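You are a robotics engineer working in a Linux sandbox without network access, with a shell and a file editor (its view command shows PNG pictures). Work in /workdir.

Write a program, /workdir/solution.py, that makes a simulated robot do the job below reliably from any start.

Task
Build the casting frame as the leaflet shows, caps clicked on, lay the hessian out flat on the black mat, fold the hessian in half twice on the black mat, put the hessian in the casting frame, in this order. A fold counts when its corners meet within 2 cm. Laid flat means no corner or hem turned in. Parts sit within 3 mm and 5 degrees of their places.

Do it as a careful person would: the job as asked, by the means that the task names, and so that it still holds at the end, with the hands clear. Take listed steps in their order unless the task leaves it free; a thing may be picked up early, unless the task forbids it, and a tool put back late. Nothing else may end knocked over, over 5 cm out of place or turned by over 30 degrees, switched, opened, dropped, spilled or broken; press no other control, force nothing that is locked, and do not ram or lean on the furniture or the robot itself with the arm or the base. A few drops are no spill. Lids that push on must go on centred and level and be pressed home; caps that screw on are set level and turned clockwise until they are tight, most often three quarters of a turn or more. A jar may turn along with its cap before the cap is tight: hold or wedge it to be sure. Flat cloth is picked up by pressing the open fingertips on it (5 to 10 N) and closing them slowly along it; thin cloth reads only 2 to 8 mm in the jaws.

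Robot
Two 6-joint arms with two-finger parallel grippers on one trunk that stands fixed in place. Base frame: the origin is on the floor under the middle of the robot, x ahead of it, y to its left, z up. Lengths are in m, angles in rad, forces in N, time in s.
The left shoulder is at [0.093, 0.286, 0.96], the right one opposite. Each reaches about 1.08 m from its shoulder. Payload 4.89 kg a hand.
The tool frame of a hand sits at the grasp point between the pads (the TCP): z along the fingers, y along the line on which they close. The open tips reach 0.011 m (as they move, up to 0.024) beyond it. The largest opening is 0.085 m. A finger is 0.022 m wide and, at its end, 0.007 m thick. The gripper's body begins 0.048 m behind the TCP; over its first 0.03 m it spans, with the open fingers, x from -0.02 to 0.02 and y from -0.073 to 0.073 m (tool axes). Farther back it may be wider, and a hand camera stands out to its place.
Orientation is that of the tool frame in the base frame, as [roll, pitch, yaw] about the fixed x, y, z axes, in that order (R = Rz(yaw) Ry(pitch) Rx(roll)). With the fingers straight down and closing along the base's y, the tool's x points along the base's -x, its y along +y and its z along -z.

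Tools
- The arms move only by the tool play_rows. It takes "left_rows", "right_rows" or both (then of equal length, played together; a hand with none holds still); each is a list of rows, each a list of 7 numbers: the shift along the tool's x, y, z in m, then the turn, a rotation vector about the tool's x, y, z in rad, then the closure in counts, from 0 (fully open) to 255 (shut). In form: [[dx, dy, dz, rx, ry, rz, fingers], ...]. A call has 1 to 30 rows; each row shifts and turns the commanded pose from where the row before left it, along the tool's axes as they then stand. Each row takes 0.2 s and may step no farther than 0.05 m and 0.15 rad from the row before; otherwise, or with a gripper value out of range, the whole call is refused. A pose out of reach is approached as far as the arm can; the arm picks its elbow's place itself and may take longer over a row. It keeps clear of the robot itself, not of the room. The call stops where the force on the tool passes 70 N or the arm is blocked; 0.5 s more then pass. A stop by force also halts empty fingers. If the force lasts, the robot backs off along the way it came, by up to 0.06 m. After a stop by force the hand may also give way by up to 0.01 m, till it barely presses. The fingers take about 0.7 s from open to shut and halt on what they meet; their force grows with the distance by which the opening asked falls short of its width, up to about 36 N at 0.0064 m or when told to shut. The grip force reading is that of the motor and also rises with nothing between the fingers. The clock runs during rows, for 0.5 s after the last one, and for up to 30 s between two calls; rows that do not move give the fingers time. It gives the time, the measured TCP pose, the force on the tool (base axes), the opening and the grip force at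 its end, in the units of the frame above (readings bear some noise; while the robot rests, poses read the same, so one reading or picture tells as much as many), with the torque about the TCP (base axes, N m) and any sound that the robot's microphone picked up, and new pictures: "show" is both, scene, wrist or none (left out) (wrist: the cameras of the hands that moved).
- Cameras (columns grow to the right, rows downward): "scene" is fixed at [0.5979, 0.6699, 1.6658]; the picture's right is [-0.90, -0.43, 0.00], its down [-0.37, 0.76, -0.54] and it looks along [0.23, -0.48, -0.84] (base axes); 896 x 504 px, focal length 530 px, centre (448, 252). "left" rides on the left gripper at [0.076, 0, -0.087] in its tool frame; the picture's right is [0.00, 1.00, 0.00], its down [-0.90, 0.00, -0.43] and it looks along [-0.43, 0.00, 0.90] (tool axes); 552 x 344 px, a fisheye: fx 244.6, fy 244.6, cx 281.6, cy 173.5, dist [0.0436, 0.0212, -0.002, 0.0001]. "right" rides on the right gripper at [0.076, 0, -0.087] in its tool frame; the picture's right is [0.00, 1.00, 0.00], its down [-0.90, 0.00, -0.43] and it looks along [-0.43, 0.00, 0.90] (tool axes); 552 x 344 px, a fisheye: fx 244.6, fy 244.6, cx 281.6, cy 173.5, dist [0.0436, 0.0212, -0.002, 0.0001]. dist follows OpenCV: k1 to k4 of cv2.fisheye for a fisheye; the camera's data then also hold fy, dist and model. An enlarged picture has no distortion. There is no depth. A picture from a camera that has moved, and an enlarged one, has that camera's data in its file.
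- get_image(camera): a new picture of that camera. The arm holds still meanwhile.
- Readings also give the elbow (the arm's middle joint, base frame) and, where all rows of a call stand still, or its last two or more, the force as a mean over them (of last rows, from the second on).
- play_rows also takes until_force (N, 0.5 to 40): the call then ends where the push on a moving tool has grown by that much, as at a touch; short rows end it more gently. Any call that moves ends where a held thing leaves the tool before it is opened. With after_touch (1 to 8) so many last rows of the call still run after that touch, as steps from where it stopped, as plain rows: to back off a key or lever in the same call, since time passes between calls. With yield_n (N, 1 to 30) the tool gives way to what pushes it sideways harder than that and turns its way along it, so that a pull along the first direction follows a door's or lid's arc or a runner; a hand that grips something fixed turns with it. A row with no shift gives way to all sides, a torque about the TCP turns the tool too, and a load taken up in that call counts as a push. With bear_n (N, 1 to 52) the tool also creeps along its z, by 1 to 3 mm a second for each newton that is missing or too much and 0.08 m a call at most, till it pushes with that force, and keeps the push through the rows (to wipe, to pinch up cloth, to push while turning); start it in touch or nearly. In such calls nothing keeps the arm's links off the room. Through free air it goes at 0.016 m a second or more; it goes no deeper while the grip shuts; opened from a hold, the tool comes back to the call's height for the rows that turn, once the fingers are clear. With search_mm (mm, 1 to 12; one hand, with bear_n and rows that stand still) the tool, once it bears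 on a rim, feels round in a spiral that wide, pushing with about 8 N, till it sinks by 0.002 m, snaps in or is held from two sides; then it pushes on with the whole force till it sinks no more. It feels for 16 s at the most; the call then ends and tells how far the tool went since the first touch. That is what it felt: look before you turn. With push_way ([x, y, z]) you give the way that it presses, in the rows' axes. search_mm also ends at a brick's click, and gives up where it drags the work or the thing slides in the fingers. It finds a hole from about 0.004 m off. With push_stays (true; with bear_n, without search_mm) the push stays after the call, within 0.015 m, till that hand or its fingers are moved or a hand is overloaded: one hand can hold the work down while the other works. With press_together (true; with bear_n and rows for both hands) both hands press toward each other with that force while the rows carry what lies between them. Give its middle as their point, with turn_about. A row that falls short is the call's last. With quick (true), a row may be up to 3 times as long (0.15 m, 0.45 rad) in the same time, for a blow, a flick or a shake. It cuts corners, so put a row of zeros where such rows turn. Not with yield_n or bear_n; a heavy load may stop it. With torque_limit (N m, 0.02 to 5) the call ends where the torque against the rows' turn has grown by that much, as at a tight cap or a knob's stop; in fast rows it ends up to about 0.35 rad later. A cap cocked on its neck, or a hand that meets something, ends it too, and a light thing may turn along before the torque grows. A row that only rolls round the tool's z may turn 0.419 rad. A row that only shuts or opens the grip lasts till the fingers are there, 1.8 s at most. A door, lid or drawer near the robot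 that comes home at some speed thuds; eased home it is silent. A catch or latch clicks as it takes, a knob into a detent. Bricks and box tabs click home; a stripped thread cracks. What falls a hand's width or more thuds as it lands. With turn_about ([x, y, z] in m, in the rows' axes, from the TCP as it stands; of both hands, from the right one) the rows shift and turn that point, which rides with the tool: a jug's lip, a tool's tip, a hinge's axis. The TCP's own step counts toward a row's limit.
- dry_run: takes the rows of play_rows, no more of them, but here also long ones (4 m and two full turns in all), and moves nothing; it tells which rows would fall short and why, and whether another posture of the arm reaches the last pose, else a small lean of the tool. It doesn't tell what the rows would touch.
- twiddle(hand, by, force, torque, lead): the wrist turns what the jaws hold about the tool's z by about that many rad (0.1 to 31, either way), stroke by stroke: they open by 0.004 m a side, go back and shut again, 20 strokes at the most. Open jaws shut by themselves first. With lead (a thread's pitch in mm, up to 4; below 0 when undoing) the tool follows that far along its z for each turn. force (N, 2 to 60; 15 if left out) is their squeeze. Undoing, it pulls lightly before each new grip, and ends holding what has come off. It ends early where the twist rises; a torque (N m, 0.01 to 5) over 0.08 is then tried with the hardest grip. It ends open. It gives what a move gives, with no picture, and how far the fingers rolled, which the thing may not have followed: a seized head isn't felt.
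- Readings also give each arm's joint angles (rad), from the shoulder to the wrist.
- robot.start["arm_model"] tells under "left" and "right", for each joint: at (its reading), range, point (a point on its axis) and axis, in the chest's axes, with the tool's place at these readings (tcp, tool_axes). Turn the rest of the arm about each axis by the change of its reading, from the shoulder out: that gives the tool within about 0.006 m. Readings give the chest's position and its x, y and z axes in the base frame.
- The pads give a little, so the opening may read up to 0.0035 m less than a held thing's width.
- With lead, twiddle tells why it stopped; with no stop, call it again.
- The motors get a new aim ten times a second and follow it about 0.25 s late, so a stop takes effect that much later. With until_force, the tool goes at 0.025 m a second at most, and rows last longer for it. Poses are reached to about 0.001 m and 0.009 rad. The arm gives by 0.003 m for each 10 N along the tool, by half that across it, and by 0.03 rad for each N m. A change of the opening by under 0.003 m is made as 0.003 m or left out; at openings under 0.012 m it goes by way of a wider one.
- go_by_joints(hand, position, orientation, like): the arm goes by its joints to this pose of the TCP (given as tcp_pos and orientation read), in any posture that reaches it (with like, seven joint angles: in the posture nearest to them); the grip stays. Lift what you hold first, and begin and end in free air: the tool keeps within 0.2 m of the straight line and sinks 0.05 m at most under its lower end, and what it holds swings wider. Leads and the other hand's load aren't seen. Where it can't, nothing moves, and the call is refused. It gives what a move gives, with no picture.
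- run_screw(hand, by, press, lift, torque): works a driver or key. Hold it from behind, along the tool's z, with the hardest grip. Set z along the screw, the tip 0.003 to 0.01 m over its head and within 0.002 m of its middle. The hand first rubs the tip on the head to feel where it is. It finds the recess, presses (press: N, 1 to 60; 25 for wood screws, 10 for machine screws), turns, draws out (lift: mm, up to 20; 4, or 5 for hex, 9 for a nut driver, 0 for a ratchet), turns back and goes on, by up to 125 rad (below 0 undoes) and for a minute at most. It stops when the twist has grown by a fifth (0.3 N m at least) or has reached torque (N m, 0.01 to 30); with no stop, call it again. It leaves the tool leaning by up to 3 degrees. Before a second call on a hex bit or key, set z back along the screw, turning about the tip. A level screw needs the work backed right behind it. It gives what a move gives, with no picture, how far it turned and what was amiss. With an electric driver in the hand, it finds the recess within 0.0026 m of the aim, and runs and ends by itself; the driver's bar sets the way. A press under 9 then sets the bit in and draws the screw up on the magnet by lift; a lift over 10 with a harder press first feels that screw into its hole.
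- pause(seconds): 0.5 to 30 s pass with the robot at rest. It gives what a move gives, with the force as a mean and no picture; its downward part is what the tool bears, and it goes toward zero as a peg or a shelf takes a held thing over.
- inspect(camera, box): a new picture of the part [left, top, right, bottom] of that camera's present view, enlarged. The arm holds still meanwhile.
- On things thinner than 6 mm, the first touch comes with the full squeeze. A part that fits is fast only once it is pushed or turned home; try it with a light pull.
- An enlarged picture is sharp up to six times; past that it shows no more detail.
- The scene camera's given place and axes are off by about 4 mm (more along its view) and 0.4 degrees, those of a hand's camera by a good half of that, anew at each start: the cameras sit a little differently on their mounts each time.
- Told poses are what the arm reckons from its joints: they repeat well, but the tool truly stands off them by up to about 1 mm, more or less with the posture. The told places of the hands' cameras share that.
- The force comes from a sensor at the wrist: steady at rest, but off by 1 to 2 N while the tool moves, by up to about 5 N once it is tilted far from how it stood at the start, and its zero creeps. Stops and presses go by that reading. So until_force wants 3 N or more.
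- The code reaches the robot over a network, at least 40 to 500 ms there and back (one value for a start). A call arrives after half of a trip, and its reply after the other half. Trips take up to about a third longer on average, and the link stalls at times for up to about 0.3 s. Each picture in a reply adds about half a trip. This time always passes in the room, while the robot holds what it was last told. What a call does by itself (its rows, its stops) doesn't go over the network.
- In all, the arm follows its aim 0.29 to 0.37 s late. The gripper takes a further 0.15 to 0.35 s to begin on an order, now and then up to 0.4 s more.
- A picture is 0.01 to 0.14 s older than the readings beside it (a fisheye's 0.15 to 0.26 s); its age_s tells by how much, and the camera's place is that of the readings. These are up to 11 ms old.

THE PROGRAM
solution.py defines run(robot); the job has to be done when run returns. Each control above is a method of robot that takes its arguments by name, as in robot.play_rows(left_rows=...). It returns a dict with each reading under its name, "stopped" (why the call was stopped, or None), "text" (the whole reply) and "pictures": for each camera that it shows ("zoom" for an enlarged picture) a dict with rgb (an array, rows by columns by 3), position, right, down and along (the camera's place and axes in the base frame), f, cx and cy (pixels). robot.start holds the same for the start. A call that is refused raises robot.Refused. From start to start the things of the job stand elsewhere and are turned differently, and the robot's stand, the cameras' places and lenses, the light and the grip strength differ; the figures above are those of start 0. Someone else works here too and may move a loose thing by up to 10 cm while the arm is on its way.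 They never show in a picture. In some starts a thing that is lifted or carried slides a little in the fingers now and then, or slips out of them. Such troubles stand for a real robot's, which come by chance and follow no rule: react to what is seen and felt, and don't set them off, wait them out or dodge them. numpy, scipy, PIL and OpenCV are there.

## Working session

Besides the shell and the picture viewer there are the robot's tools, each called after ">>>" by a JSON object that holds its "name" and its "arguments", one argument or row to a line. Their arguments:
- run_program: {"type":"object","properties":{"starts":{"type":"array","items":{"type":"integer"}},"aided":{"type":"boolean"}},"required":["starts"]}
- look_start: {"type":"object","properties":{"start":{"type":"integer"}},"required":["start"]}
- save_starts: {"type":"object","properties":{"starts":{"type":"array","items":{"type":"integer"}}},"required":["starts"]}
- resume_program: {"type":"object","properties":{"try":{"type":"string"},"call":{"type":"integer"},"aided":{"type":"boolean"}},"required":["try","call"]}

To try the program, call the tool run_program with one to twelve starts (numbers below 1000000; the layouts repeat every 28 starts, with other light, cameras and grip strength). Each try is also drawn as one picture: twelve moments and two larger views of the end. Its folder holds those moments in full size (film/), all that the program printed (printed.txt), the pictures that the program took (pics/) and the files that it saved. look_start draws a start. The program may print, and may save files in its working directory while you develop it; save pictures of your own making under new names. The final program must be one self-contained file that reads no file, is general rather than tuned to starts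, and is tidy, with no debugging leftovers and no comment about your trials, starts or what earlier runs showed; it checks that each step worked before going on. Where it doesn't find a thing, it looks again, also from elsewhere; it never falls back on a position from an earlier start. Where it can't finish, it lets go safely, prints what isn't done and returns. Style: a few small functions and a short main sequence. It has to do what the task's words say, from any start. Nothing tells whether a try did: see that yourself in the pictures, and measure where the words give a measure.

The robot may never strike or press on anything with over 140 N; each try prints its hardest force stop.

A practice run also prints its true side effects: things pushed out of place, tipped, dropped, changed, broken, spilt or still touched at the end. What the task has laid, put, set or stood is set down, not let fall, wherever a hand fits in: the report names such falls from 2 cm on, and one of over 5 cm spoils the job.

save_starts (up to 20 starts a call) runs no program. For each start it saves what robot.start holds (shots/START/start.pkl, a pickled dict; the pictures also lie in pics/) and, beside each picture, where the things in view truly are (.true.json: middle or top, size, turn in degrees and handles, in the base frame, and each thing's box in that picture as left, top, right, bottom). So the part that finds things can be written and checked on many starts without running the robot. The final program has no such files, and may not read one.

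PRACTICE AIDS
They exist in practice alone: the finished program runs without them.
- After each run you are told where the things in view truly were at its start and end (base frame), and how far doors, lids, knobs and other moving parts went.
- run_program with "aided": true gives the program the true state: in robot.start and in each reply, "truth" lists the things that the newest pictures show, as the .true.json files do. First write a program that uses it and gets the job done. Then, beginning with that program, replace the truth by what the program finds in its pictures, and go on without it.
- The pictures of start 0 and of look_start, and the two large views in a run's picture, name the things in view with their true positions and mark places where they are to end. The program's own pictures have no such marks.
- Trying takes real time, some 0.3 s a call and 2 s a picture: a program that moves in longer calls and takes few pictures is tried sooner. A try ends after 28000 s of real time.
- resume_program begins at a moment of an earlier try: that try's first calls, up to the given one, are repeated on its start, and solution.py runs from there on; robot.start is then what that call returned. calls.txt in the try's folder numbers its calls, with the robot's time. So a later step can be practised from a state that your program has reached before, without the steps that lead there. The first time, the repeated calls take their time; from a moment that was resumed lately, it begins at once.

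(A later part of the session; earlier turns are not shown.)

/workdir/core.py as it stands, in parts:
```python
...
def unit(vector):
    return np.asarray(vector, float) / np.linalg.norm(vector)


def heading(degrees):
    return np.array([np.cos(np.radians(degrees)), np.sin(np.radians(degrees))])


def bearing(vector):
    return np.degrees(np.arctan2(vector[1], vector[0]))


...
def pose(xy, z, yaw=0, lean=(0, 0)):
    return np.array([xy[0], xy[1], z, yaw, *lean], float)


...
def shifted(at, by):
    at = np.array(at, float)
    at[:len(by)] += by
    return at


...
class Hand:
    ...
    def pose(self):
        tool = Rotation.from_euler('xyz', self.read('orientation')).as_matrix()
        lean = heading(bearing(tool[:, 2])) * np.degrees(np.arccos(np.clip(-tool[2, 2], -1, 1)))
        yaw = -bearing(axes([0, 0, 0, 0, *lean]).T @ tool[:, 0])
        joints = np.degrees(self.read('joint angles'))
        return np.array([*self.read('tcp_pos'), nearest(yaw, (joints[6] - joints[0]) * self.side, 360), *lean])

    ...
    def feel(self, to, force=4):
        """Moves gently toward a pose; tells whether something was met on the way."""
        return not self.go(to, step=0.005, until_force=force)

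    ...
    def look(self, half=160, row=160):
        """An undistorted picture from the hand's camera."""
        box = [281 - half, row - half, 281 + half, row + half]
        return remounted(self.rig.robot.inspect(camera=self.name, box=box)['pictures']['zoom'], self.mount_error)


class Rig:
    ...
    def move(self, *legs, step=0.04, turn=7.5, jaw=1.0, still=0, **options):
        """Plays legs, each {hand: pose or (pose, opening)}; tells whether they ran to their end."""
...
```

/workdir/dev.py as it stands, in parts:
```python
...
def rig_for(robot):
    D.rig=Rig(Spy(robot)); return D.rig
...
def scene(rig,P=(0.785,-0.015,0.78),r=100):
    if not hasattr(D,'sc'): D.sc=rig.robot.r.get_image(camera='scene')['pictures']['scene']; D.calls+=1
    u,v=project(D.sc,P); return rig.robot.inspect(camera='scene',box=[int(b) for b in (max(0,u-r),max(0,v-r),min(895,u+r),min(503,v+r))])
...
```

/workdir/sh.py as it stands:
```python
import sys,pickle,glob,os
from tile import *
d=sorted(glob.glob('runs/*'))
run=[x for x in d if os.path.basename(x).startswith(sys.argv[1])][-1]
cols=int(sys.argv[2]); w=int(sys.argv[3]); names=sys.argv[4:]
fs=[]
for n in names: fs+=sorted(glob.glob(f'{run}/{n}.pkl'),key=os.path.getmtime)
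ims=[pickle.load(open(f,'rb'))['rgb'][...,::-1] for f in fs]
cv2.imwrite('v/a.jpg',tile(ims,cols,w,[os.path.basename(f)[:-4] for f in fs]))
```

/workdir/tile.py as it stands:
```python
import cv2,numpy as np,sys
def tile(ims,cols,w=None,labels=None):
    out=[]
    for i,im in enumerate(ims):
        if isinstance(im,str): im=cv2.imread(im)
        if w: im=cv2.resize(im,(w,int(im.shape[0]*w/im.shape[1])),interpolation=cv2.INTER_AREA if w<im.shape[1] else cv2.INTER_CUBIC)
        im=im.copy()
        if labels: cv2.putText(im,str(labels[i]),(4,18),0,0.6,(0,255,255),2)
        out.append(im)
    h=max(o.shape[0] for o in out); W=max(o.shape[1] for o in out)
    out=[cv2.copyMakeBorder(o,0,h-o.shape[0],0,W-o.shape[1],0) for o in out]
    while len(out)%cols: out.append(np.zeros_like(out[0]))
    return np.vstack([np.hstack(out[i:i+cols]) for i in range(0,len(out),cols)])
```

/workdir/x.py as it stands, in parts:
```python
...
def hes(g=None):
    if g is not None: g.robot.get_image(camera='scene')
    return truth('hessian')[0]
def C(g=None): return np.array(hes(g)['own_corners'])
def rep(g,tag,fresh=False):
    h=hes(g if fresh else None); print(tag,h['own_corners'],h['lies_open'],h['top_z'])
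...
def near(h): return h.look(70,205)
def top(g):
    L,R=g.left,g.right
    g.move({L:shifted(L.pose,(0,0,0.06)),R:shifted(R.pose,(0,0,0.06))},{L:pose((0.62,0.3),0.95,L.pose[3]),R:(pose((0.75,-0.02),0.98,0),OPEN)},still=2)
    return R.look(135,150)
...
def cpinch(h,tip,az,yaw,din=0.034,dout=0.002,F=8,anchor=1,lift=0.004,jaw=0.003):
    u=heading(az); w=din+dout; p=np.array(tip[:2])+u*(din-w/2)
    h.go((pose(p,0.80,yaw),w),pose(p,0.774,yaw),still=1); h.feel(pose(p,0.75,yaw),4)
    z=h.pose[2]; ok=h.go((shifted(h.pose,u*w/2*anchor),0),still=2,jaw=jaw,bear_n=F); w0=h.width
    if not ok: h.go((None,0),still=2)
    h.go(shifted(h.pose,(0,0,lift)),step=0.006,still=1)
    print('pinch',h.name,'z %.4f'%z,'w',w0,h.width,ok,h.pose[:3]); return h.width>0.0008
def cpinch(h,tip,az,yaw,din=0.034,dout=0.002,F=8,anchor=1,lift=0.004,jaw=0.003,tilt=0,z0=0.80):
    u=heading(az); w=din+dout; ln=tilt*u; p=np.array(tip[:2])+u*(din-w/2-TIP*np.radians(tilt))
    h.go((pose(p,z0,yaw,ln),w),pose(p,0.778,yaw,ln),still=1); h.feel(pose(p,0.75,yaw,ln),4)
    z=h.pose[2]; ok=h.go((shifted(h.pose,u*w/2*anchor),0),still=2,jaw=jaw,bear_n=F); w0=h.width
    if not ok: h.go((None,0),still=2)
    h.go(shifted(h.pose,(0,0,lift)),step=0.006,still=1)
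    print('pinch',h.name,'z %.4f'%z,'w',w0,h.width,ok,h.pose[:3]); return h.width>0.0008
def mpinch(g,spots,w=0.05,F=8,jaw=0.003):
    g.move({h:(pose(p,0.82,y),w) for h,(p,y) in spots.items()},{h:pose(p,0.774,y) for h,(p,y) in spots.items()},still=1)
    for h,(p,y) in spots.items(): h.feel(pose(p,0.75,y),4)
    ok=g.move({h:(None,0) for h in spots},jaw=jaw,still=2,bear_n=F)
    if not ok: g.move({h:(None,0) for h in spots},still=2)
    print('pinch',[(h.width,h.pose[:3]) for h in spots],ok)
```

View /workdir/v/a.jpg

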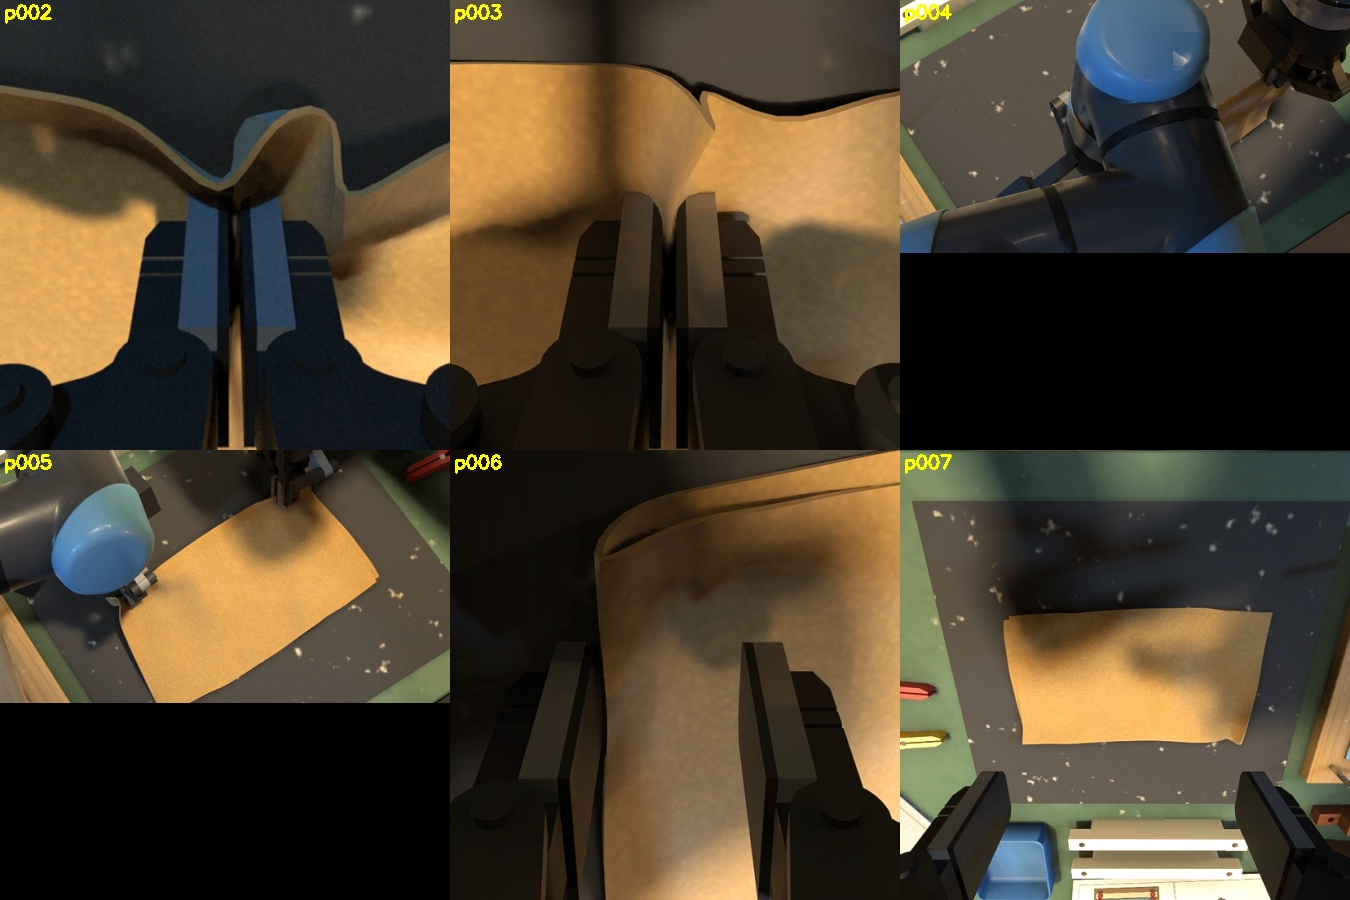

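```bash
cd /workdir && cat > solution.py <<'EOF'
import sys; sys.path.insert(0,'/workdir')
from x import *
def run(robot):
    g=rig_for(robot); L,R=g.left,g.right
    R.go(pose((0.62,-0.3),0.95,0)); L.go(pose((0.7,0.1),0.9,0))
    mpinch(g,{L:((0.786,-0.008),0)}); near(L); rep(g,'pinched')
    s={L:L.pose}; v=heading(90)
    at=lambda d,z,lean=0:{h:pose(s[h][:2]+d*v,z,s[h][3],-lean*v) for h in s}
    g.move(at(0,0.89),at(-0.06,0.89),step=0.012,still=3); scene(g,(0.78,-0.03,0.8),60); L.look(140,200); rep(g,'hang')
    g.move(at(-0.05,0.87),at(-0.01,0.835,10),at(0.035,0.80,20),at(0.055,0.777,25),step=0.012,still=1); scene(g,(0.78,0,0.78),60); rep(g,'down')
    g.move({h:(None,0.025) for h in s},still=2); near(L)
    g.move(at(0.07,0.81,25)); L.go((pose((0.81,0.0),0.88,0),OPEN),still=1); L.look(110,130); rep(g,'end')
EOF
```

```text
(no output)
```

>>> {"name": "resume_program", "arguments": {
  "try": "034_start10",
  "call": 40,
  "aided": true
}}

```text
start 10: the program ran to its end; ended at 114 s after 18 calls; force stops 0; side effects: none; picture: runs/035_start10/film.png
truly, at the start (base frame, m): long fence middle [0.953, 0.342, 0.758], turned -88.0 degrees; short fence middle [0.98, 0.02, 0.758], turned -90.0 degrees; long fence middle [1.017, 0.282, 0.758], turned -96.0 degrees; short fence middle [1.03, 0.02, 0.758], turned -90.0 degrees; pin cap middle [0.634, 0.468, 0.749], turned 38.0 degrees; pin cap middle [0.753, 0.497, 0.749], turned 8.0 degrees; pin cap middle [0.811, 0.475, 0.749], turned 1.0 degrees; pin cap middle [0.893, 0.449, 0.749], turned -10.0 degrees; hessian middle [0.782, -0.016, 0.759], its own corners [[0.764, 0.093, 0.743], [0.796, -0.004, 0.743], [0.867, -0.114, 0.743], [0.679, -0.031, 0.743]], 35% lying open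; black mat top [0.785, -0.015, 0.742], turned -90.0 degrees; casting frame top [0.77, 0.305, 0.761], turned -90.0 degrees; red peg middle [0.79, -0.26, 0.748], turned -95.0 degrees; yellow peg middle [0.85, -0.26, 0.748], turned -86.0 degrees
truly, at the end (base frame, m): long fence middle [0.953, 0.342, 0.758], turned -88.0 degrees; short fence middle [0.98, 0.02, 0.758], turned -90.0 degrees; long fence middle [1.017, 0.282, 0.758], turned -96.0 degrees; short fence middle [1.03, 0.02, 0.758], turned -90.0 degrees; pin cap middle [0.634, 0.468, 0.749], turned 38.0 degrees; pin cap middle [0.753, 0.497, 0.749], turned 8.0 degrees; pin cap middle [0.811, 0.475, 0.749], turned 1.0 degrees; pin cap middle [0.893, 0.449, 0.749], turned -10.0 degrees; hessian middle [0.788, -0.02, 0.757], its own corners [[0.707, -0.045, 0.744], [0.721, -0.064, 0.753], [0.772, -0.125, 0.743], [0.801, 0.018, 0.743]], 30% lying open; black mat top [0.785, -0.015, 0.742], turned -90.0 degrees; casting frame top [0.77, 0.305, 0.761], turned -90.0 degrees; red peg middle [0.79, -0.26, 0.748], turned -95.0 degrees; yellow peg middle [0.85, -0.26, 0.748], turned -86.0 degrees; blue tin middle [1.03, -0.17, 0.757], turned -90.0 degrees; casting frame leaflet middle [1.165, 0.12, 0.873], turned -87.0 degrees; grey t-shirt middle [0.894, -0.53, 0.742], its own corners (two of the hem, then the upper outer ends) [[0.634, -0.712, 0.742], [0.634, -0.348, 0.743], [1.021, -0.255, 0.743], [1.021, -0.805, 0.743]], the middle of its top edge [1.118, -0.53, 0.742], 100% lying open
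pinch [(0.002, array([ 0.7868, -0.0077,  0.7678]))] False
pinched [[0.72, 0.108, 0.747], [0.729, -0.121, 0.746], [0.721, -0.137, 0.743], [0.743, 0.094, 0.743]] 0.44 0.776
hang [[0.707, -0.041, 0.759], [0.733, -0.078, 0.751], [0.768, -0.124, 0.743], [0.801, 0.018, 0.743]] 0.22 0.88
down [[0.707, -0.045, 0.744], [0.722, -0.064, 0.755], [0.772, -0.125, 0.743], [0.801, 0.018, 0.743]] 0.28 0.79
end [[0.707, -0.045, 0.744], [0.721, -0.064, 0.753], [0.772, -0.125, 0.743], [0.801, 0.018, 0.743]] 0.3 0.789
```

```bash
cd /workdir && cut -c1-150 runs/035*/log.txt; python3 sh.py 035 3 450 'p00[1-9]' 'p01[01]'; tail -1 runs/035*/calls.txt
```

```text
[5 p0 85s]    * {'stopped': 'stopped in row 16 (left hand): the held thing left the tool; the commanded pose is now the measured one', 'stopped in row
58 114.3 s inspect
```

View /workdir/v/a.jpg

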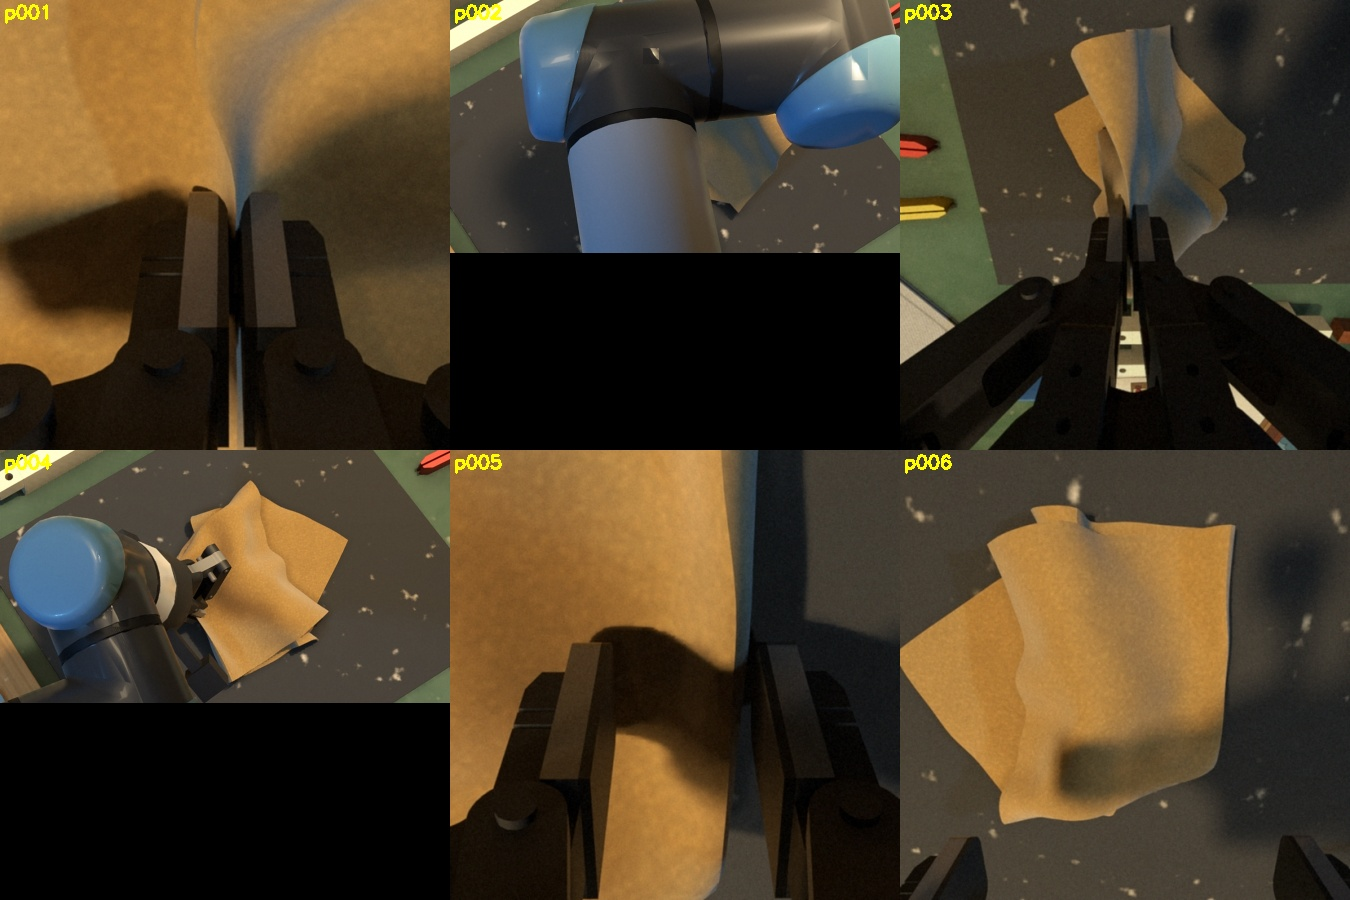

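```bash
cd /workdir && cat > solution.py <<'EOF'
import sys; sys.path.insert(0,'/workdir')
from x import *
def run(robot):
    g=rig_for(robot); L,R=g.left,g.right
    g.move({L:pose((0.62,0.3),1.0,0),R:(pose((0.75,-0.02),0.98,0),OPEN)},still=2); R.look(135,150)
    R.go(pose((0.82,-0.02),0.90,0),still=2); R.look(140,140)
    R.go(pose((0.72,-0.10),0.85,45),still=2); R.look(120,140)
    R.go(pose((0.84,-0.12),0.85,80),still=2); R.look(120,140); rep(g,'')
EOF
```

```text
(no output)
```

>>> {"name": "run_program", "arguments": {
  "starts": [10],
  "aided": true
}}

```text
start 10: the program ran to its end; ended at 9 s after 8 calls; force stops 0; side effects: none; picture: runs/036_start10/film.png
truly, at the start (base frame, m): long fence middle [0.953, 0.342, 0.758], turned -88.0 degrees; short fence middle [0.98, 0.02, 0.758], turned -90.0 degrees; long fence middle [1.017, 0.282, 0.758], turned -96.0 degrees; short fence middle [1.03, 0.02, 0.758], turned -90.0 degrees; pin cap middle [0.634, 0.468, 0.749], turned 38.0 degrees; pin cap middle [0.753, 0.497, 0.749], turned 8.0 degrees; pin cap middle [0.811, 0.475, 0.749], turned 1.0 degrees; pin cap middle [0.893, 0.449, 0.749], turned -10.0 degrees; hessian middle [0.782, -0.016, 0.759], its own corners [[0.764, 0.093, 0.743], [0.796, -0.004, 0.743], [0.867, -0.114, 0.743], [0.679, -0.031, 0.743]], 35% lying open; black mat top [0.785, -0.015, 0.742], turned -90.0 degrees; casting frame top [0.77, 0.305, 0.761], turned -90.0 degrees; red peg middle [0.79, -0.26, 0.748], turned -95.0 degrees; yellow peg middle [0.85, -0.26, 0.748], turned -86.0 degrees
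truly, at the end (base frame, m): long fence middle [0.953, 0.342, 0.758], turned -88.0 degrees; short fence middle [0.98, 0.02, 0.758], turned -90.0 degrees; long fence middle [1.017, 0.282, 0.758], turned -96.0 degrees; short fence middle [1.03, 0.02, 0.758], turned -90.0 degrees; pin cap middle [0.634, 0.468, 0.749], turned 38.0 degrees; pin cap middle [0.753, 0.497, 0.749], turned 8.0 degrees; pin cap middle [0.811, 0.475, 0.749], turned 1.0 degrees; pin cap middle [0.893, 0.449, 0.749], turned -10.0 degrees; hessian middle [0.782, -0.016, 0.759], its own corners [[0.764, 0.093, 0.743], [0.796, -0.004, 0.743], [0.867, -0.114, 0.743], [0.679, -0.031, 0.743]], 35% lying open; black mat top [0.785, -0.015, 0.742], turned -90.0 degrees; casting frame top [0.77, 0.305, 0.761], turned -90.0 degrees; yellow peg middle [0.85, -0.26, 0.748], turned -86.0 degrees; red peg middle [0.79, -0.26, 0.748], turned -95.0 degrees; blue tin middle [1.03, -0.17, 0.757], turned -90.0 degrees; casting frame leaflet middle [1.165, 0.12, 0.873], turned -87.0 degrees; grey t-shirt middle [0.894, -0.53, 0.742], its own corners (two of the hem, then the upper outer ends) [[0.634, -0.712, 0.742], [0.634, -0.348, 0.743], [1.021, -0.255, 0.743], [1.021, -0.805, 0.743]], the middle of its top edge [1.118, -0.53, 0.742], 100% lying open
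 [[0.764, 0.093, 0.743], [0.796, -0.004, 0.743], [0.867, -0.114, 0.743], [0.679, -0.031, 0.743]] 0.35 0.798
```

```bash
cd /workdir && python3 sh.py 036 2 650 'p00[1-9]'
```

```text
(no output)
```

View /workdir/v/a.jpg

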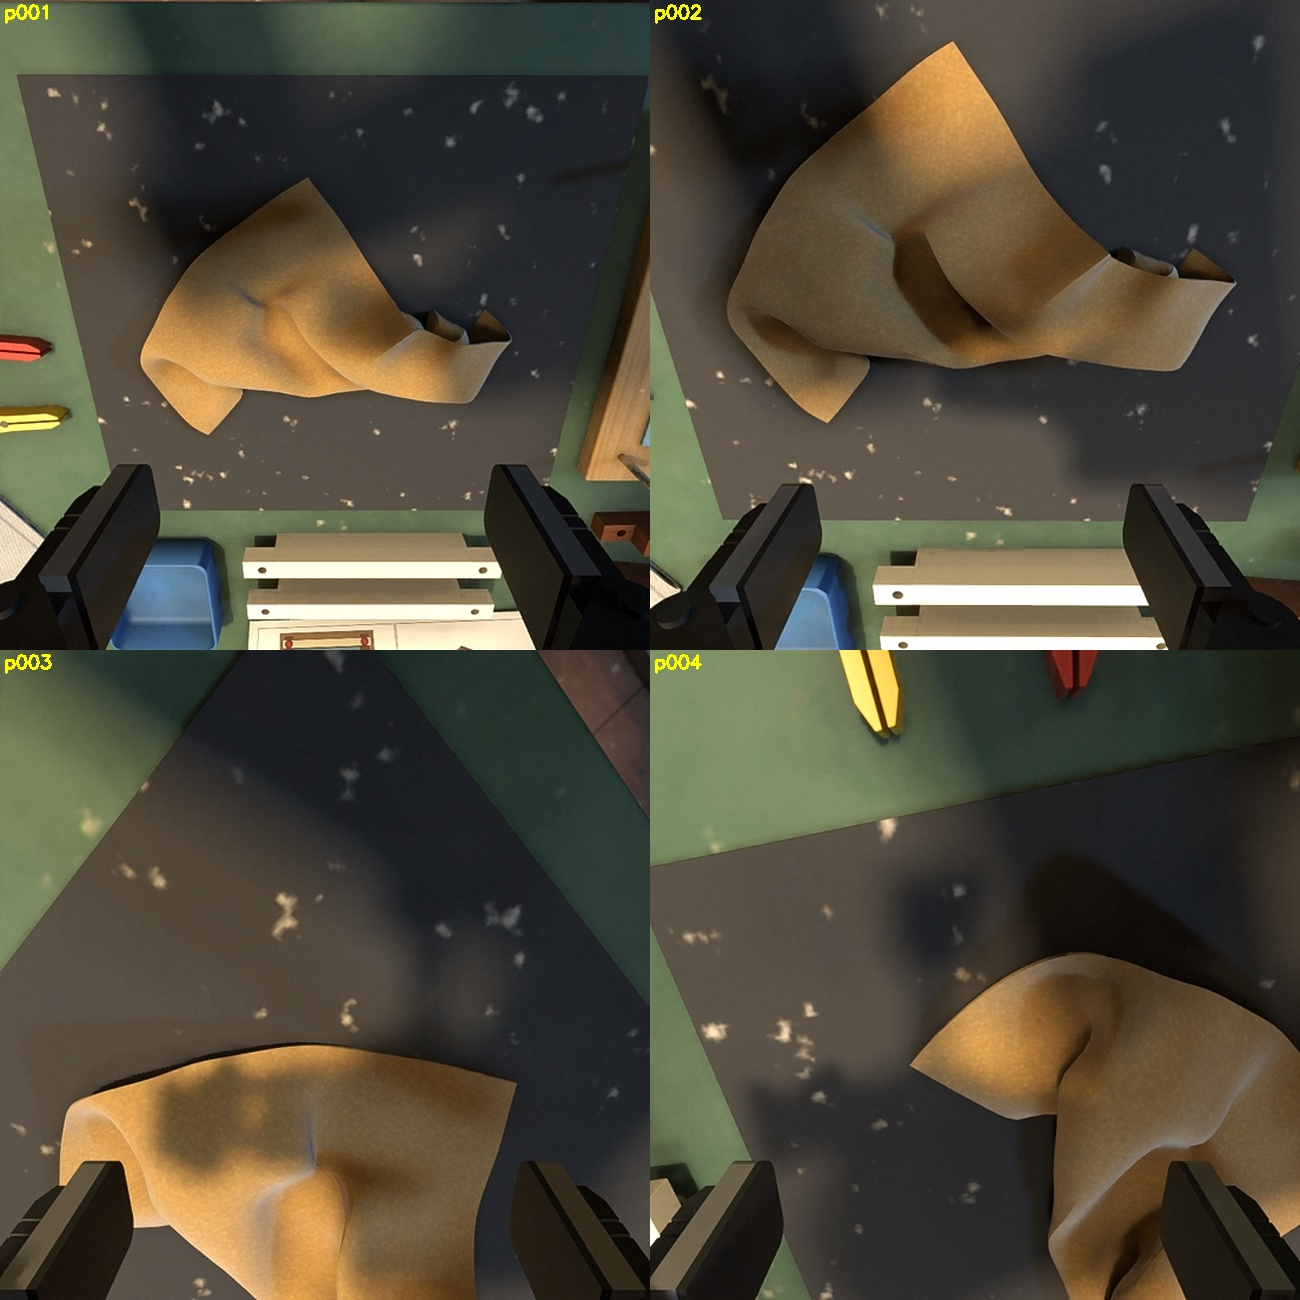

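```bash
cd /workdir && cat >> x.py <<'EOF'
def W(g,x,z,w,lean=0,yc=-0.015,yl=-135,yr=-45):
    return {g.left:pose((x,yc+w/2),z,yl,(lean,0)),g.right:pose((x,yc-w/2),z,yr,(lean,0))}
EOF
cat > solution.py <<'EOF'
import sys; sys.path.insert(0,'/workdir')
from x import *
def run(robot):
    g=rig_for(robot); L,R=g.left,g.right
    c=C(g)
    g.move({L:pose((0.62,0.3),1.0,-93),R:pose((0.82,-0.12),0.9,78)})
    cpinch(R,c[2],168,78,din=0.04,dout=-0.005,z0=0.83); near(R); rep(g,'R')
    R.go(pose((0.87,-0.14),0.80,78,(0,15)),step=0.015); near(R); c=C()
    L.go(pose((0.68,0.0),0.88,-93)); L.look()
    cpinch(L,c[3],-3,-93,din=0.044,dout=-0.006,z0=0.83); near(L); rep(g,'L')
    g.move({L:pose((0.70,0.02),0.92,-100),R:pose((0.81,-0.14),0.92,20)},W(g,0.78,1.07,0.18),step=0.025)
    g.move(W(g,0.78,1.07,0.26),step=0.003,until_force=3); w=L.pose[1]-R.pose[1]-0.005; print(w); near(R); rep(g,'taut')
    V=lambda x,z,lean=0:W(g,x,z,w,lean)
    g.move(V(0.93,1.05),step=0.02,still=4); print(L.pose,R.pose); scene(g,(0.85,0,0.85),80); rep(g,'far')
    g.move(V(0.93,1.02),V(0.87,0.985),V(0.79,0.90),V(0.72,0.83),V(0.68,0.795),V(0.668,0.775),step=0.014); near(L); near(R); rep(g,'low')
    for h,az in((L,-45),(R,45)): h.feel(shifted(h.pose,(0,0,-0.02)),4)
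    g.move({h:(shifted(h.pose,-0.022*heading(az)),0.044) for h,az in((L,-45),(R,45))},jaw=0.003,bear_n=5,still=1); near(L); near(R); rep(g,'spread')
    top(g); rep(g,'end')
EOF
```

```text
(no output)
```

>>> {"name": "run_program", "arguments": {
  "starts": [10],
  "aided": true
}}

```text
start 10: the program ran to its end; ended at 57 s after 33 calls; force stops 0; side effects: none; picture: runs/037_start10/film.png
truly, at the start (base frame, m): long fence middle [0.953, 0.342, 0.758], turned -88.0 degrees; short fence middle [0.98, 0.02, 0.758], turned -90.0 degrees; long fence middle [1.017, 0.282, 0.758], turned -96.0 degrees; short fence middle [1.03, 0.02, 0.758], turned -90.0 degrees; pin cap middle [0.634, 0.468, 0.749], turned 38.0 degrees; pin cap middle [0.753, 0.497, 0.749], turned 8.0 degrees; pin cap middle [0.811, 0.475, 0.749], turned 1.0 degrees; pin cap middle [0.893, 0.449, 0.749], turned -10.0 degrees; hessian middle [0.782, -0.016, 0.759], its own corners [[0.764, 0.093, 0.743], [0.796, -0.004, 0.743], [0.867, -0.114, 0.743], [0.679, -0.031, 0.743]], 35% lying open; black mat top [0.785, -0.015, 0.742], turned -90.0 degrees; casting frame top [0.77, 0.305, 0.761], turned -90.0 degrees; red peg middle [0.79, -0.26, 0.748], turned -95.0 degrees; yellow peg middle [0.85, -0.26, 0.748], turned -86.0 degrees
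truly, at the end (base frame, m): long fence middle [0.953, 0.342, 0.758], turned -88.0 degrees; short fence middle [0.98, 0.02, 0.758], turned -90.0 degrees; long fence middle [1.017, 0.282, 0.758], turned -96.0 degrees; short fence middle [1.03, 0.02, 0.758], turned -90.0 degrees; pin cap middle [0.634, 0.468, 0.749], turned 38.0 degrees; pin cap middle [0.753, 0.497, 0.749], turned 8.0 degrees; pin cap middle [0.811, 0.475, 0.749], turned 1.0 degrees; pin cap middle [0.893, 0.449, 0.749], turned -10.0 degrees; hessian middle [0.797, 0.102, 0.754], its own corners [[0.884, 0.209, 0.759], [0.901, 0.078, 0.743], [0.749, 0.105, 0.743], [0.631, 0.134, 0.743]], 49% lying open; black mat top [0.785, -0.015, 0.742], turned -90.0 degrees; casting frame top [0.77, 0.305, 0.761], turned -90.0 degrees; red peg middle [0.79, -0.26, 0.748], turned -95.0 degrees; yellow peg middle [0.85, -0.26, 0.748], turned -86.0 degrees; blue tin middle [1.03, -0.17, 0.757], turned -90.0 degrees
pinch right z 0.7661 w 0.0 0.0 True [ 0.8283 -0.1051  0.767 ]
R [[0.765, 0.095, 0.743], [0.796, -0.004, 0.743], [0.858, -0.105, 0.746], [0.679, -0.031, 0.743]] 0.34 0.798
pinch left z 0.7653 w 0.0024 0.0024 True [ 0.7227 -0.0341  0.7671]
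L [[0.766, 0.096, 0.743], [0.796, -0.004, 0.743], [0.861, -0.108, 0.743], [0.713, -0.034, 0.743]] 0.32 0.797
0.2539
taut [[0.872, 0.129, 0.836], [0.801, 0.073, 0.745], [0.677, 0.112, 0.869], [0.776, 0.117, 1.037]] 0.17 1.06
[   0.9293    0.1118    1.049  -135.0604   14.4049   -5.3415] [  0.9293  -0.1426   1.0495 -44.9447  12.7815   4.1458]
far [[1.027, 0.118, 0.822], [0.899, 0.079, 0.743], [0.833, 0.084, 0.845], [0.932, 0.111, 1.016]] 0.17 1.04
low [[0.884, 0.209, 0.759], [0.901, 0.078, 0.743], [0.749, 0.104, 0.743], [0.664, 0.115, 0.743]] 0.47 0.79
spread [[0.884, 0.209, 0.759], [0.901, 0.078, 0.743], [0.749, 0.105, 0.743], [0.636, 0.143, 0.742]] 0.48 0.79
end [[0.884, 0.209, 0.759], [0.901, 0.078, 0.743], [0.749, 0.105, 0.743], [0.631, 0.134, 0.743]] 0.49 0.79
```

```bash
cd /workdir && cut -c1-150 runs/037*/log.txt; python3 sh.py 037 4 380 'p00[2-9]' 'p01*'; tail -1 runs/037*/calls.txt
```

```text
[8 p2 22s]    * {'stopped': 'stopped in row 4 (right hand): the held thing left the tool; the commanded pose is now the measured one', 'stopped in row
33 57.0 s inspect
```

View /workdir/v/a.jpg

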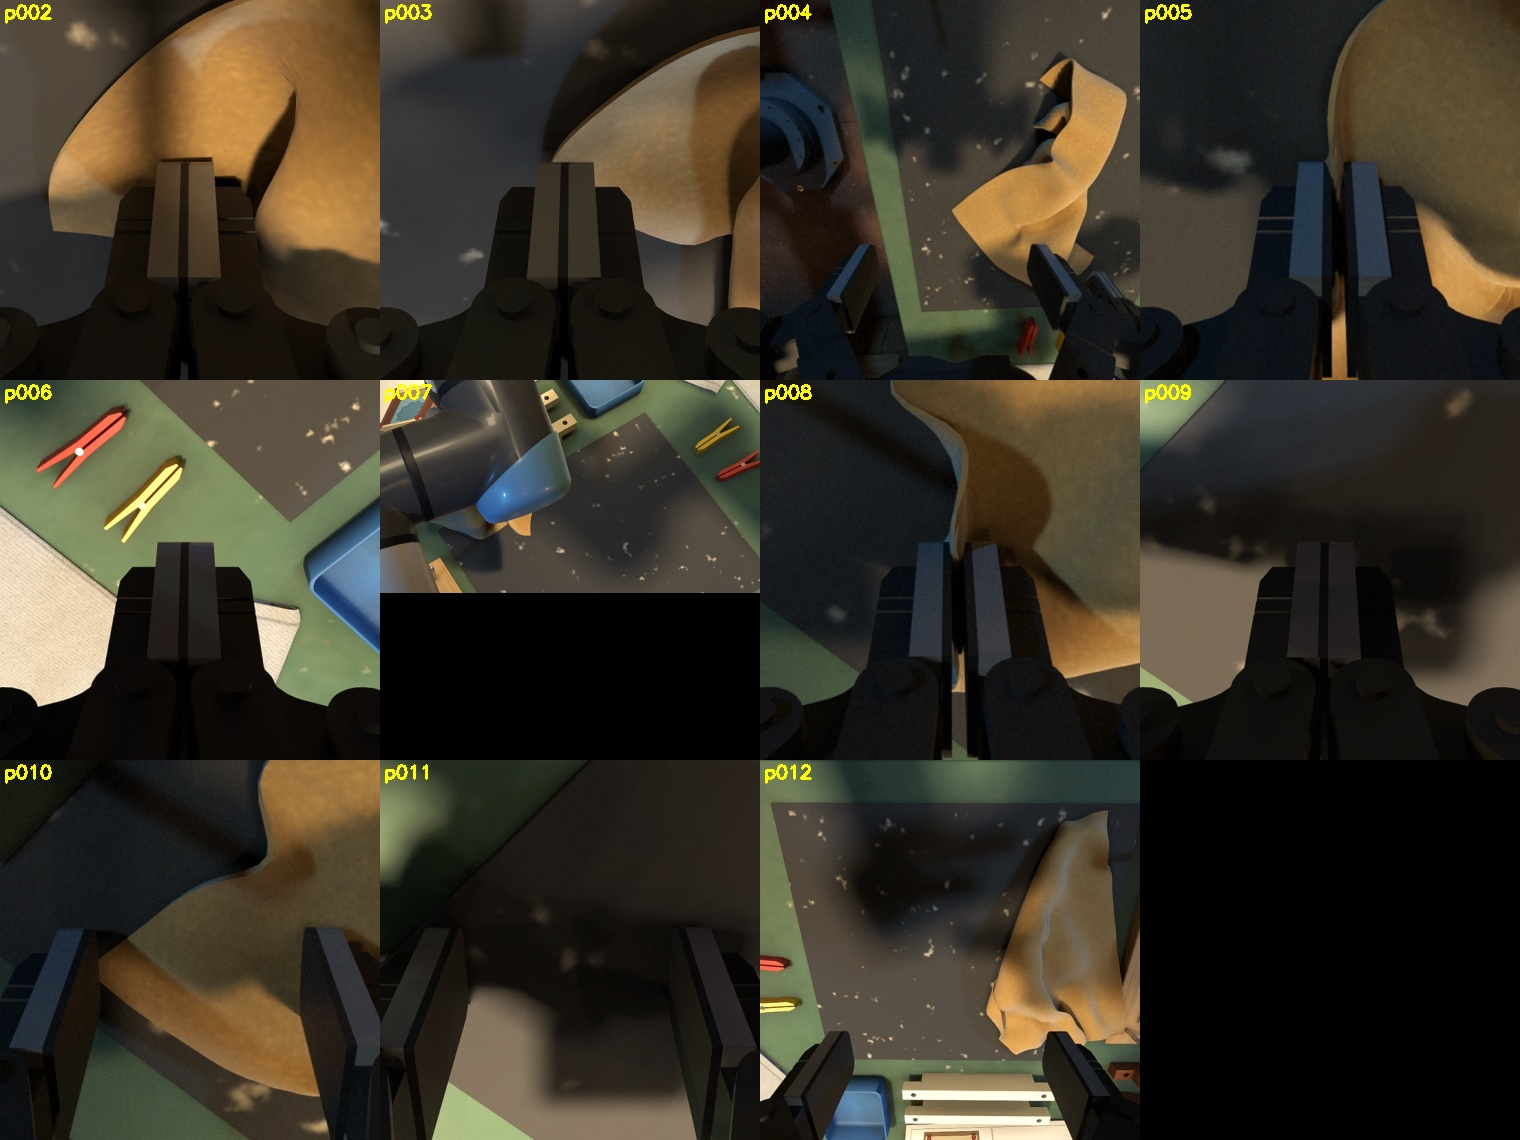

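```bash
cd /workdir && sed -i 's/cpinch(R,c\[2\],168,78,din=0.04,dout=-0.005,z0=0.83)/cpinch(R,c[2],168,78,din=0.04,dout=0.004,z0=0.83,tilt=2)/; s/; L.look()//; s/; near(R); c=C()/; c=C(g)/' solution.py && grep -n "cpinch(R" solution.py
```

```text
7:    cpinch(R,c[2],168,78,din=0.04,dout=0.004,z0=0.83,tilt=2); near(R); rep(g,'R')
```

>>> {"name": "run_program", "arguments": {
  "starts": [10],
  "aided": true
}}

```text
start 10: the program ran to its end; ended at 55 s after 32 calls; force stops 0; side effects: none; picture: runs/038_start10/film.png
truly, at the start (base frame, m): long fence middle [0.953, 0.342, 0.758], turned -88.0 degrees; short fence middle [0.98, 0.02, 0.758], turned -90.0 degrees; long fence middle [1.017, 0.282, 0.758], turned -96.0 degrees; short fence middle [1.03, 0.02, 0.758], turned -90.0 degrees; pin cap middle [0.634, 0.468, 0.749], turned 38.0 degrees; pin cap middle [0.753, 0.497, 0.749], turned 8.0 degrees; pin cap middle [0.811, 0.475, 0.749], turned 1.0 degrees; pin cap middle [0.893, 0.449, 0.749], turned -10.0 degrees; hessian middle [0.782, -0.016, 0.759], its own corners [[0.764, 0.093, 0.743], [0.796, -0.004, 0.743], [0.867, -0.114, 0.743], [0.679, -0.031, 0.743]], 35% lying open; black mat top [0.785, -0.015, 0.742], turned -90.0 degrees; casting frame top [0.77, 0.305, 0.761], turned -90.0 degrees; red peg middle [0.79, -0.26, 0.748], turned -95.0 degrees; yellow peg middle [0.85, -0.26, 0.748], turned -86.0 degrees
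truly, at the end (base frame, m): long fence middle [0.953, 0.342, 0.758], turned -88.0 degrees; short fence middle [0.98, 0.02, 0.758], turned -90.0 degrees; long fence middle [1.017, 0.282, 0.758], turned -96.0 degrees; short fence middle [1.03, 0.02, 0.758], turned -90.0 degrees; pin cap middle [0.634, 0.468, 0.749], turned 38.0 degrees; pin cap middle [0.753, 0.497, 0.749], turned 8.0 degrees; pin cap middle [0.811, 0.475, 0.749], turned 1.0 degrees; pin cap middle [0.893, 0.449, 0.749], turned -10.0 degrees; hessian middle [0.776, -0.011, 0.744], its own corners [[0.895, 0.12, 0.743], [0.912, -0.131, 0.743], [0.641, -0.14, 0.744], [0.646, 0.112, 0.743]], 98% lying open; black mat top [0.785, -0.015, 0.742], turned -90.0 degrees; casting frame top [0.77, 0.305, 0.761], turned -90.0 degrees; red peg middle [0.79, -0.26, 0.748], turned -95.0 degrees; yellow peg middle [0.85, -0.26, 0.748], turned -86.0 degrees; blue tin middle [1.03, -0.17, 0.757], turned -90.0 degrees
pinch right z 0.7643 w 0.002 0.002 True [ 0.8292 -0.1049  0.7671]
R [[0.765, 0.095, 0.743], [0.796, -0.004, 0.743], [0.829, -0.105, 0.763], [0.679, -0.031, 0.743]] 0.33 0.798
pinch left z 0.7657 w 0.002 0.002 True [ 0.7386 -0.0539  0.7669]
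L [[0.795, 0.113, 0.746], [0.795, -0.005, 0.743], [0.869, -0.139, 0.795], [0.731, -0.054, 0.742]] 0.36 0.795
0.2128
taut [[0.789, 0.127, 0.82], [0.805, -0.119, 0.812], [0.781, -0.126, 1.066], [0.776, 0.096, 1.038]] 0.2 1.066
[   0.9296    0.0924    1.0501 -135.2783   15.679    -5.618 ] [  0.9302  -0.1225   1.0503 -45.3191  14.2313   4.7209]
far [[0.94, 0.128, 0.804], [0.953, -0.119, 0.794], [0.932, -0.124, 1.046], [0.935, 0.092, 1.017]] 0.19 1.046
low [[0.895, 0.12, 0.743], [0.912, -0.131, 0.743], [0.669, -0.122, 0.771], [0.667, 0.093, 0.743]] 0.94 0.771
spread [[0.895, 0.12, 0.743], [0.912, -0.131, 0.743], [0.643, -0.136, 0.753], [0.646, 0.112, 0.743]] 0.98 0.76
end [[0.895, 0.12, 0.743], [0.912, -0.131, 0.743], [0.641, -0.14, 0.744], [0.646, 0.112, 0.743]] 0.98 0.76
```

```bash
cd /workdir && cut -c1-150 runs/038*/log.txt; python3 sh.py 038 4 380 'p00[245-9]' 'p01*'; tail -1 runs/038*/calls.txt
```

```text
32 55.1 s inspect
```

View /workdir/v/a.jpg

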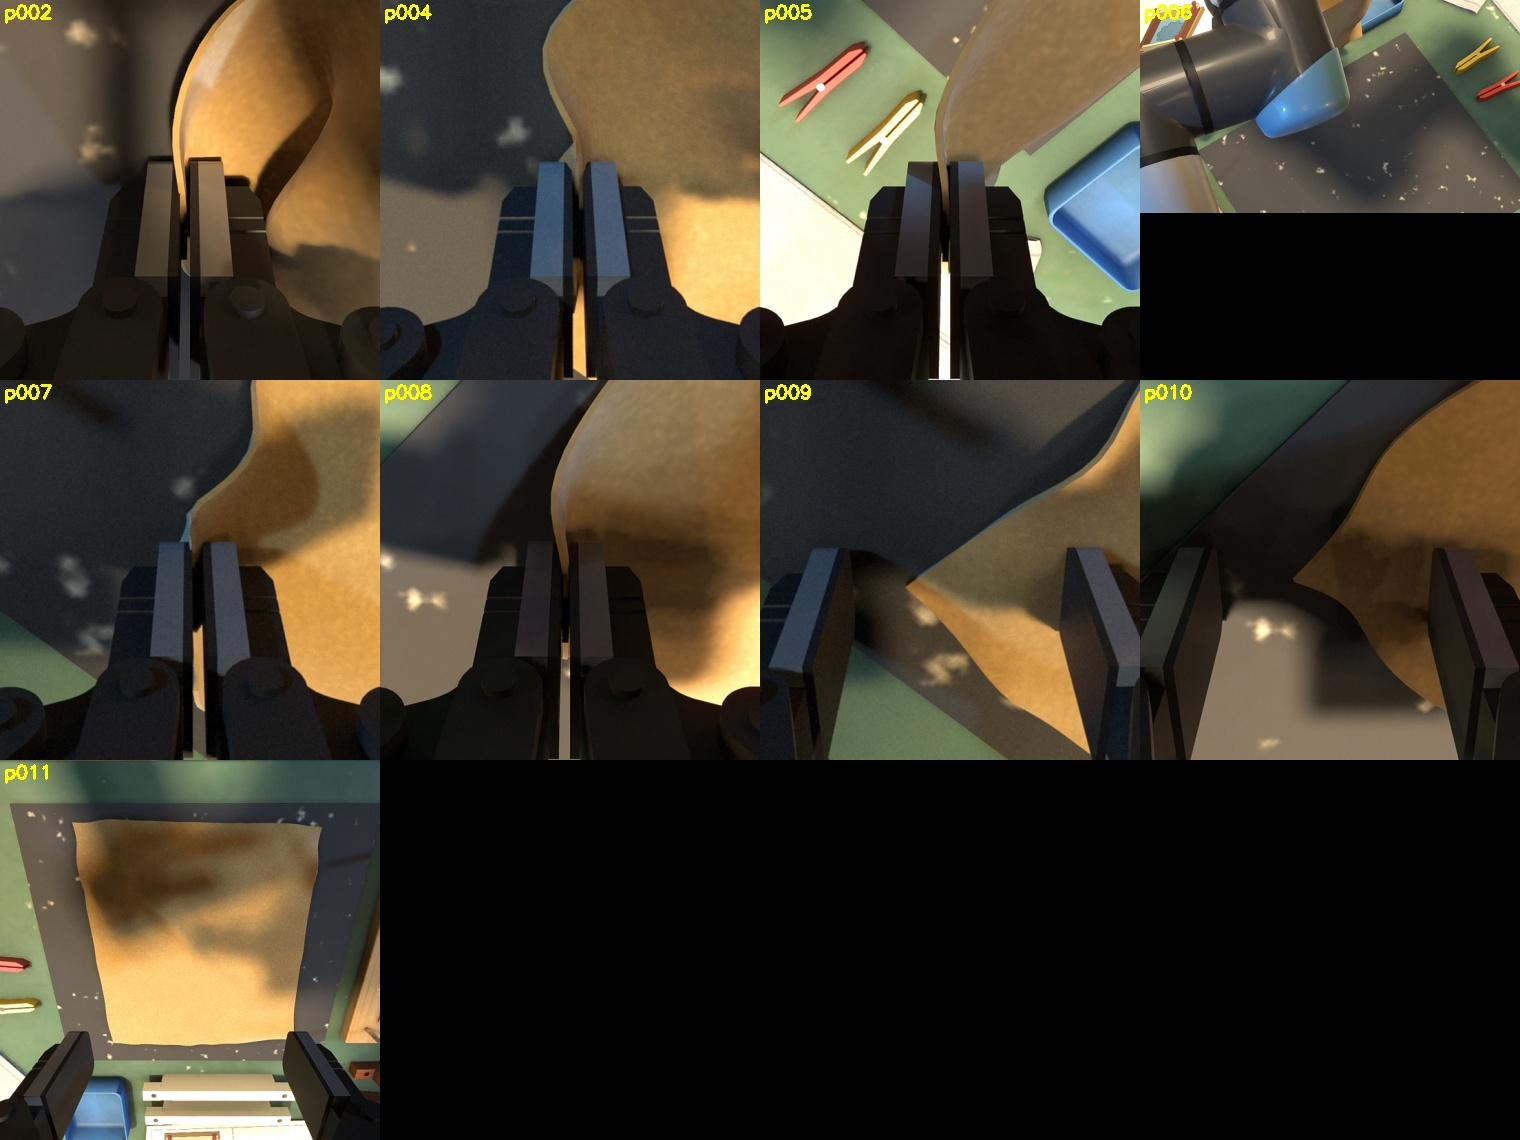

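```bash
cd /workdir && cat >> x.py <<'EOF'
def sides(c): return np.round(np.linalg.norm(c-np.roll(c,-1,0),axis=1),3)
def rep(g,tag,fresh=False):
    h=hes(g if fresh else None); print(tag,h['own_corners'],h['lies_open'],h['top_z'],sides(np.array(h['own_corners'])))
EOF
cat > solution.py <<'EOF'
import sys; sys.path.insert(0,'/workdir')
from x import *
def run(robot):
    g=rig_for(robot); L,R=g.left,g.right
    c=C(g)
    sp={L:(c[3,:2]+(0.02,-0.02),-135),R:(c[2,:2]+(0.02,0.02),-45)}
    g.move({h:(pose(p,0.82,y),0.03) for h,(p,y) in sp.items()},{h:pose(p,0.772,y) for h,(p,y) in sp.items()},still=1)
    g.move({h:None for h in sp},still=4,bear_n=4); print(L.pose[2],R.pose[2])
    g.move({h:shifted(h.pose,(-0.015,0.002*h.side)) for h in sp},step=0.004,bear_n=4); near(L); rep(g,'drag')
    g.move({h:shifted(h.pose,(0,0,0.04)) for h in sp}); c=C(g); rep(g,'smooth')
    a,b=(c[0]+c[3])[:2]/2,(c[1]+c[2])[:2]/2; u=unit(a-b); yaw=bearing(u)
    mpinch(g,{L:(a-0.025*u,yaw-180),R:(b+0.025*u,yaw-180)}); near(L); near(R); rep(g,'pinched')
    s={L:L.pose,R:R.pose}; v=heading(yaw-90)
    at=lambda d,z,lean=0:{h:pose(s[h][:2]+d*v,z,s[h][3],-lean*v) for h in s}
    g.move(at(0,0.90),at(0.08,0.905),step=0.012,still=3); R.look(170,172); rep(g,'hang')
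    g.move(at(0.07,0.88),at(0.02,0.84,-10),at(-0.03,0.80,-25),at(-0.05,0.775,-35),at(-0.06,0.773,-35),step=0.012,still=1); scene(g,(0.78,0,0.78),65); rep(g,'down')
    g.move({h:(None,0.025) for h in s},still=2); near(R)
    g.move(at(-0.09,0.80,-35)); top(g); rep(g,'end')
EOF
```

```text
(no output)
```

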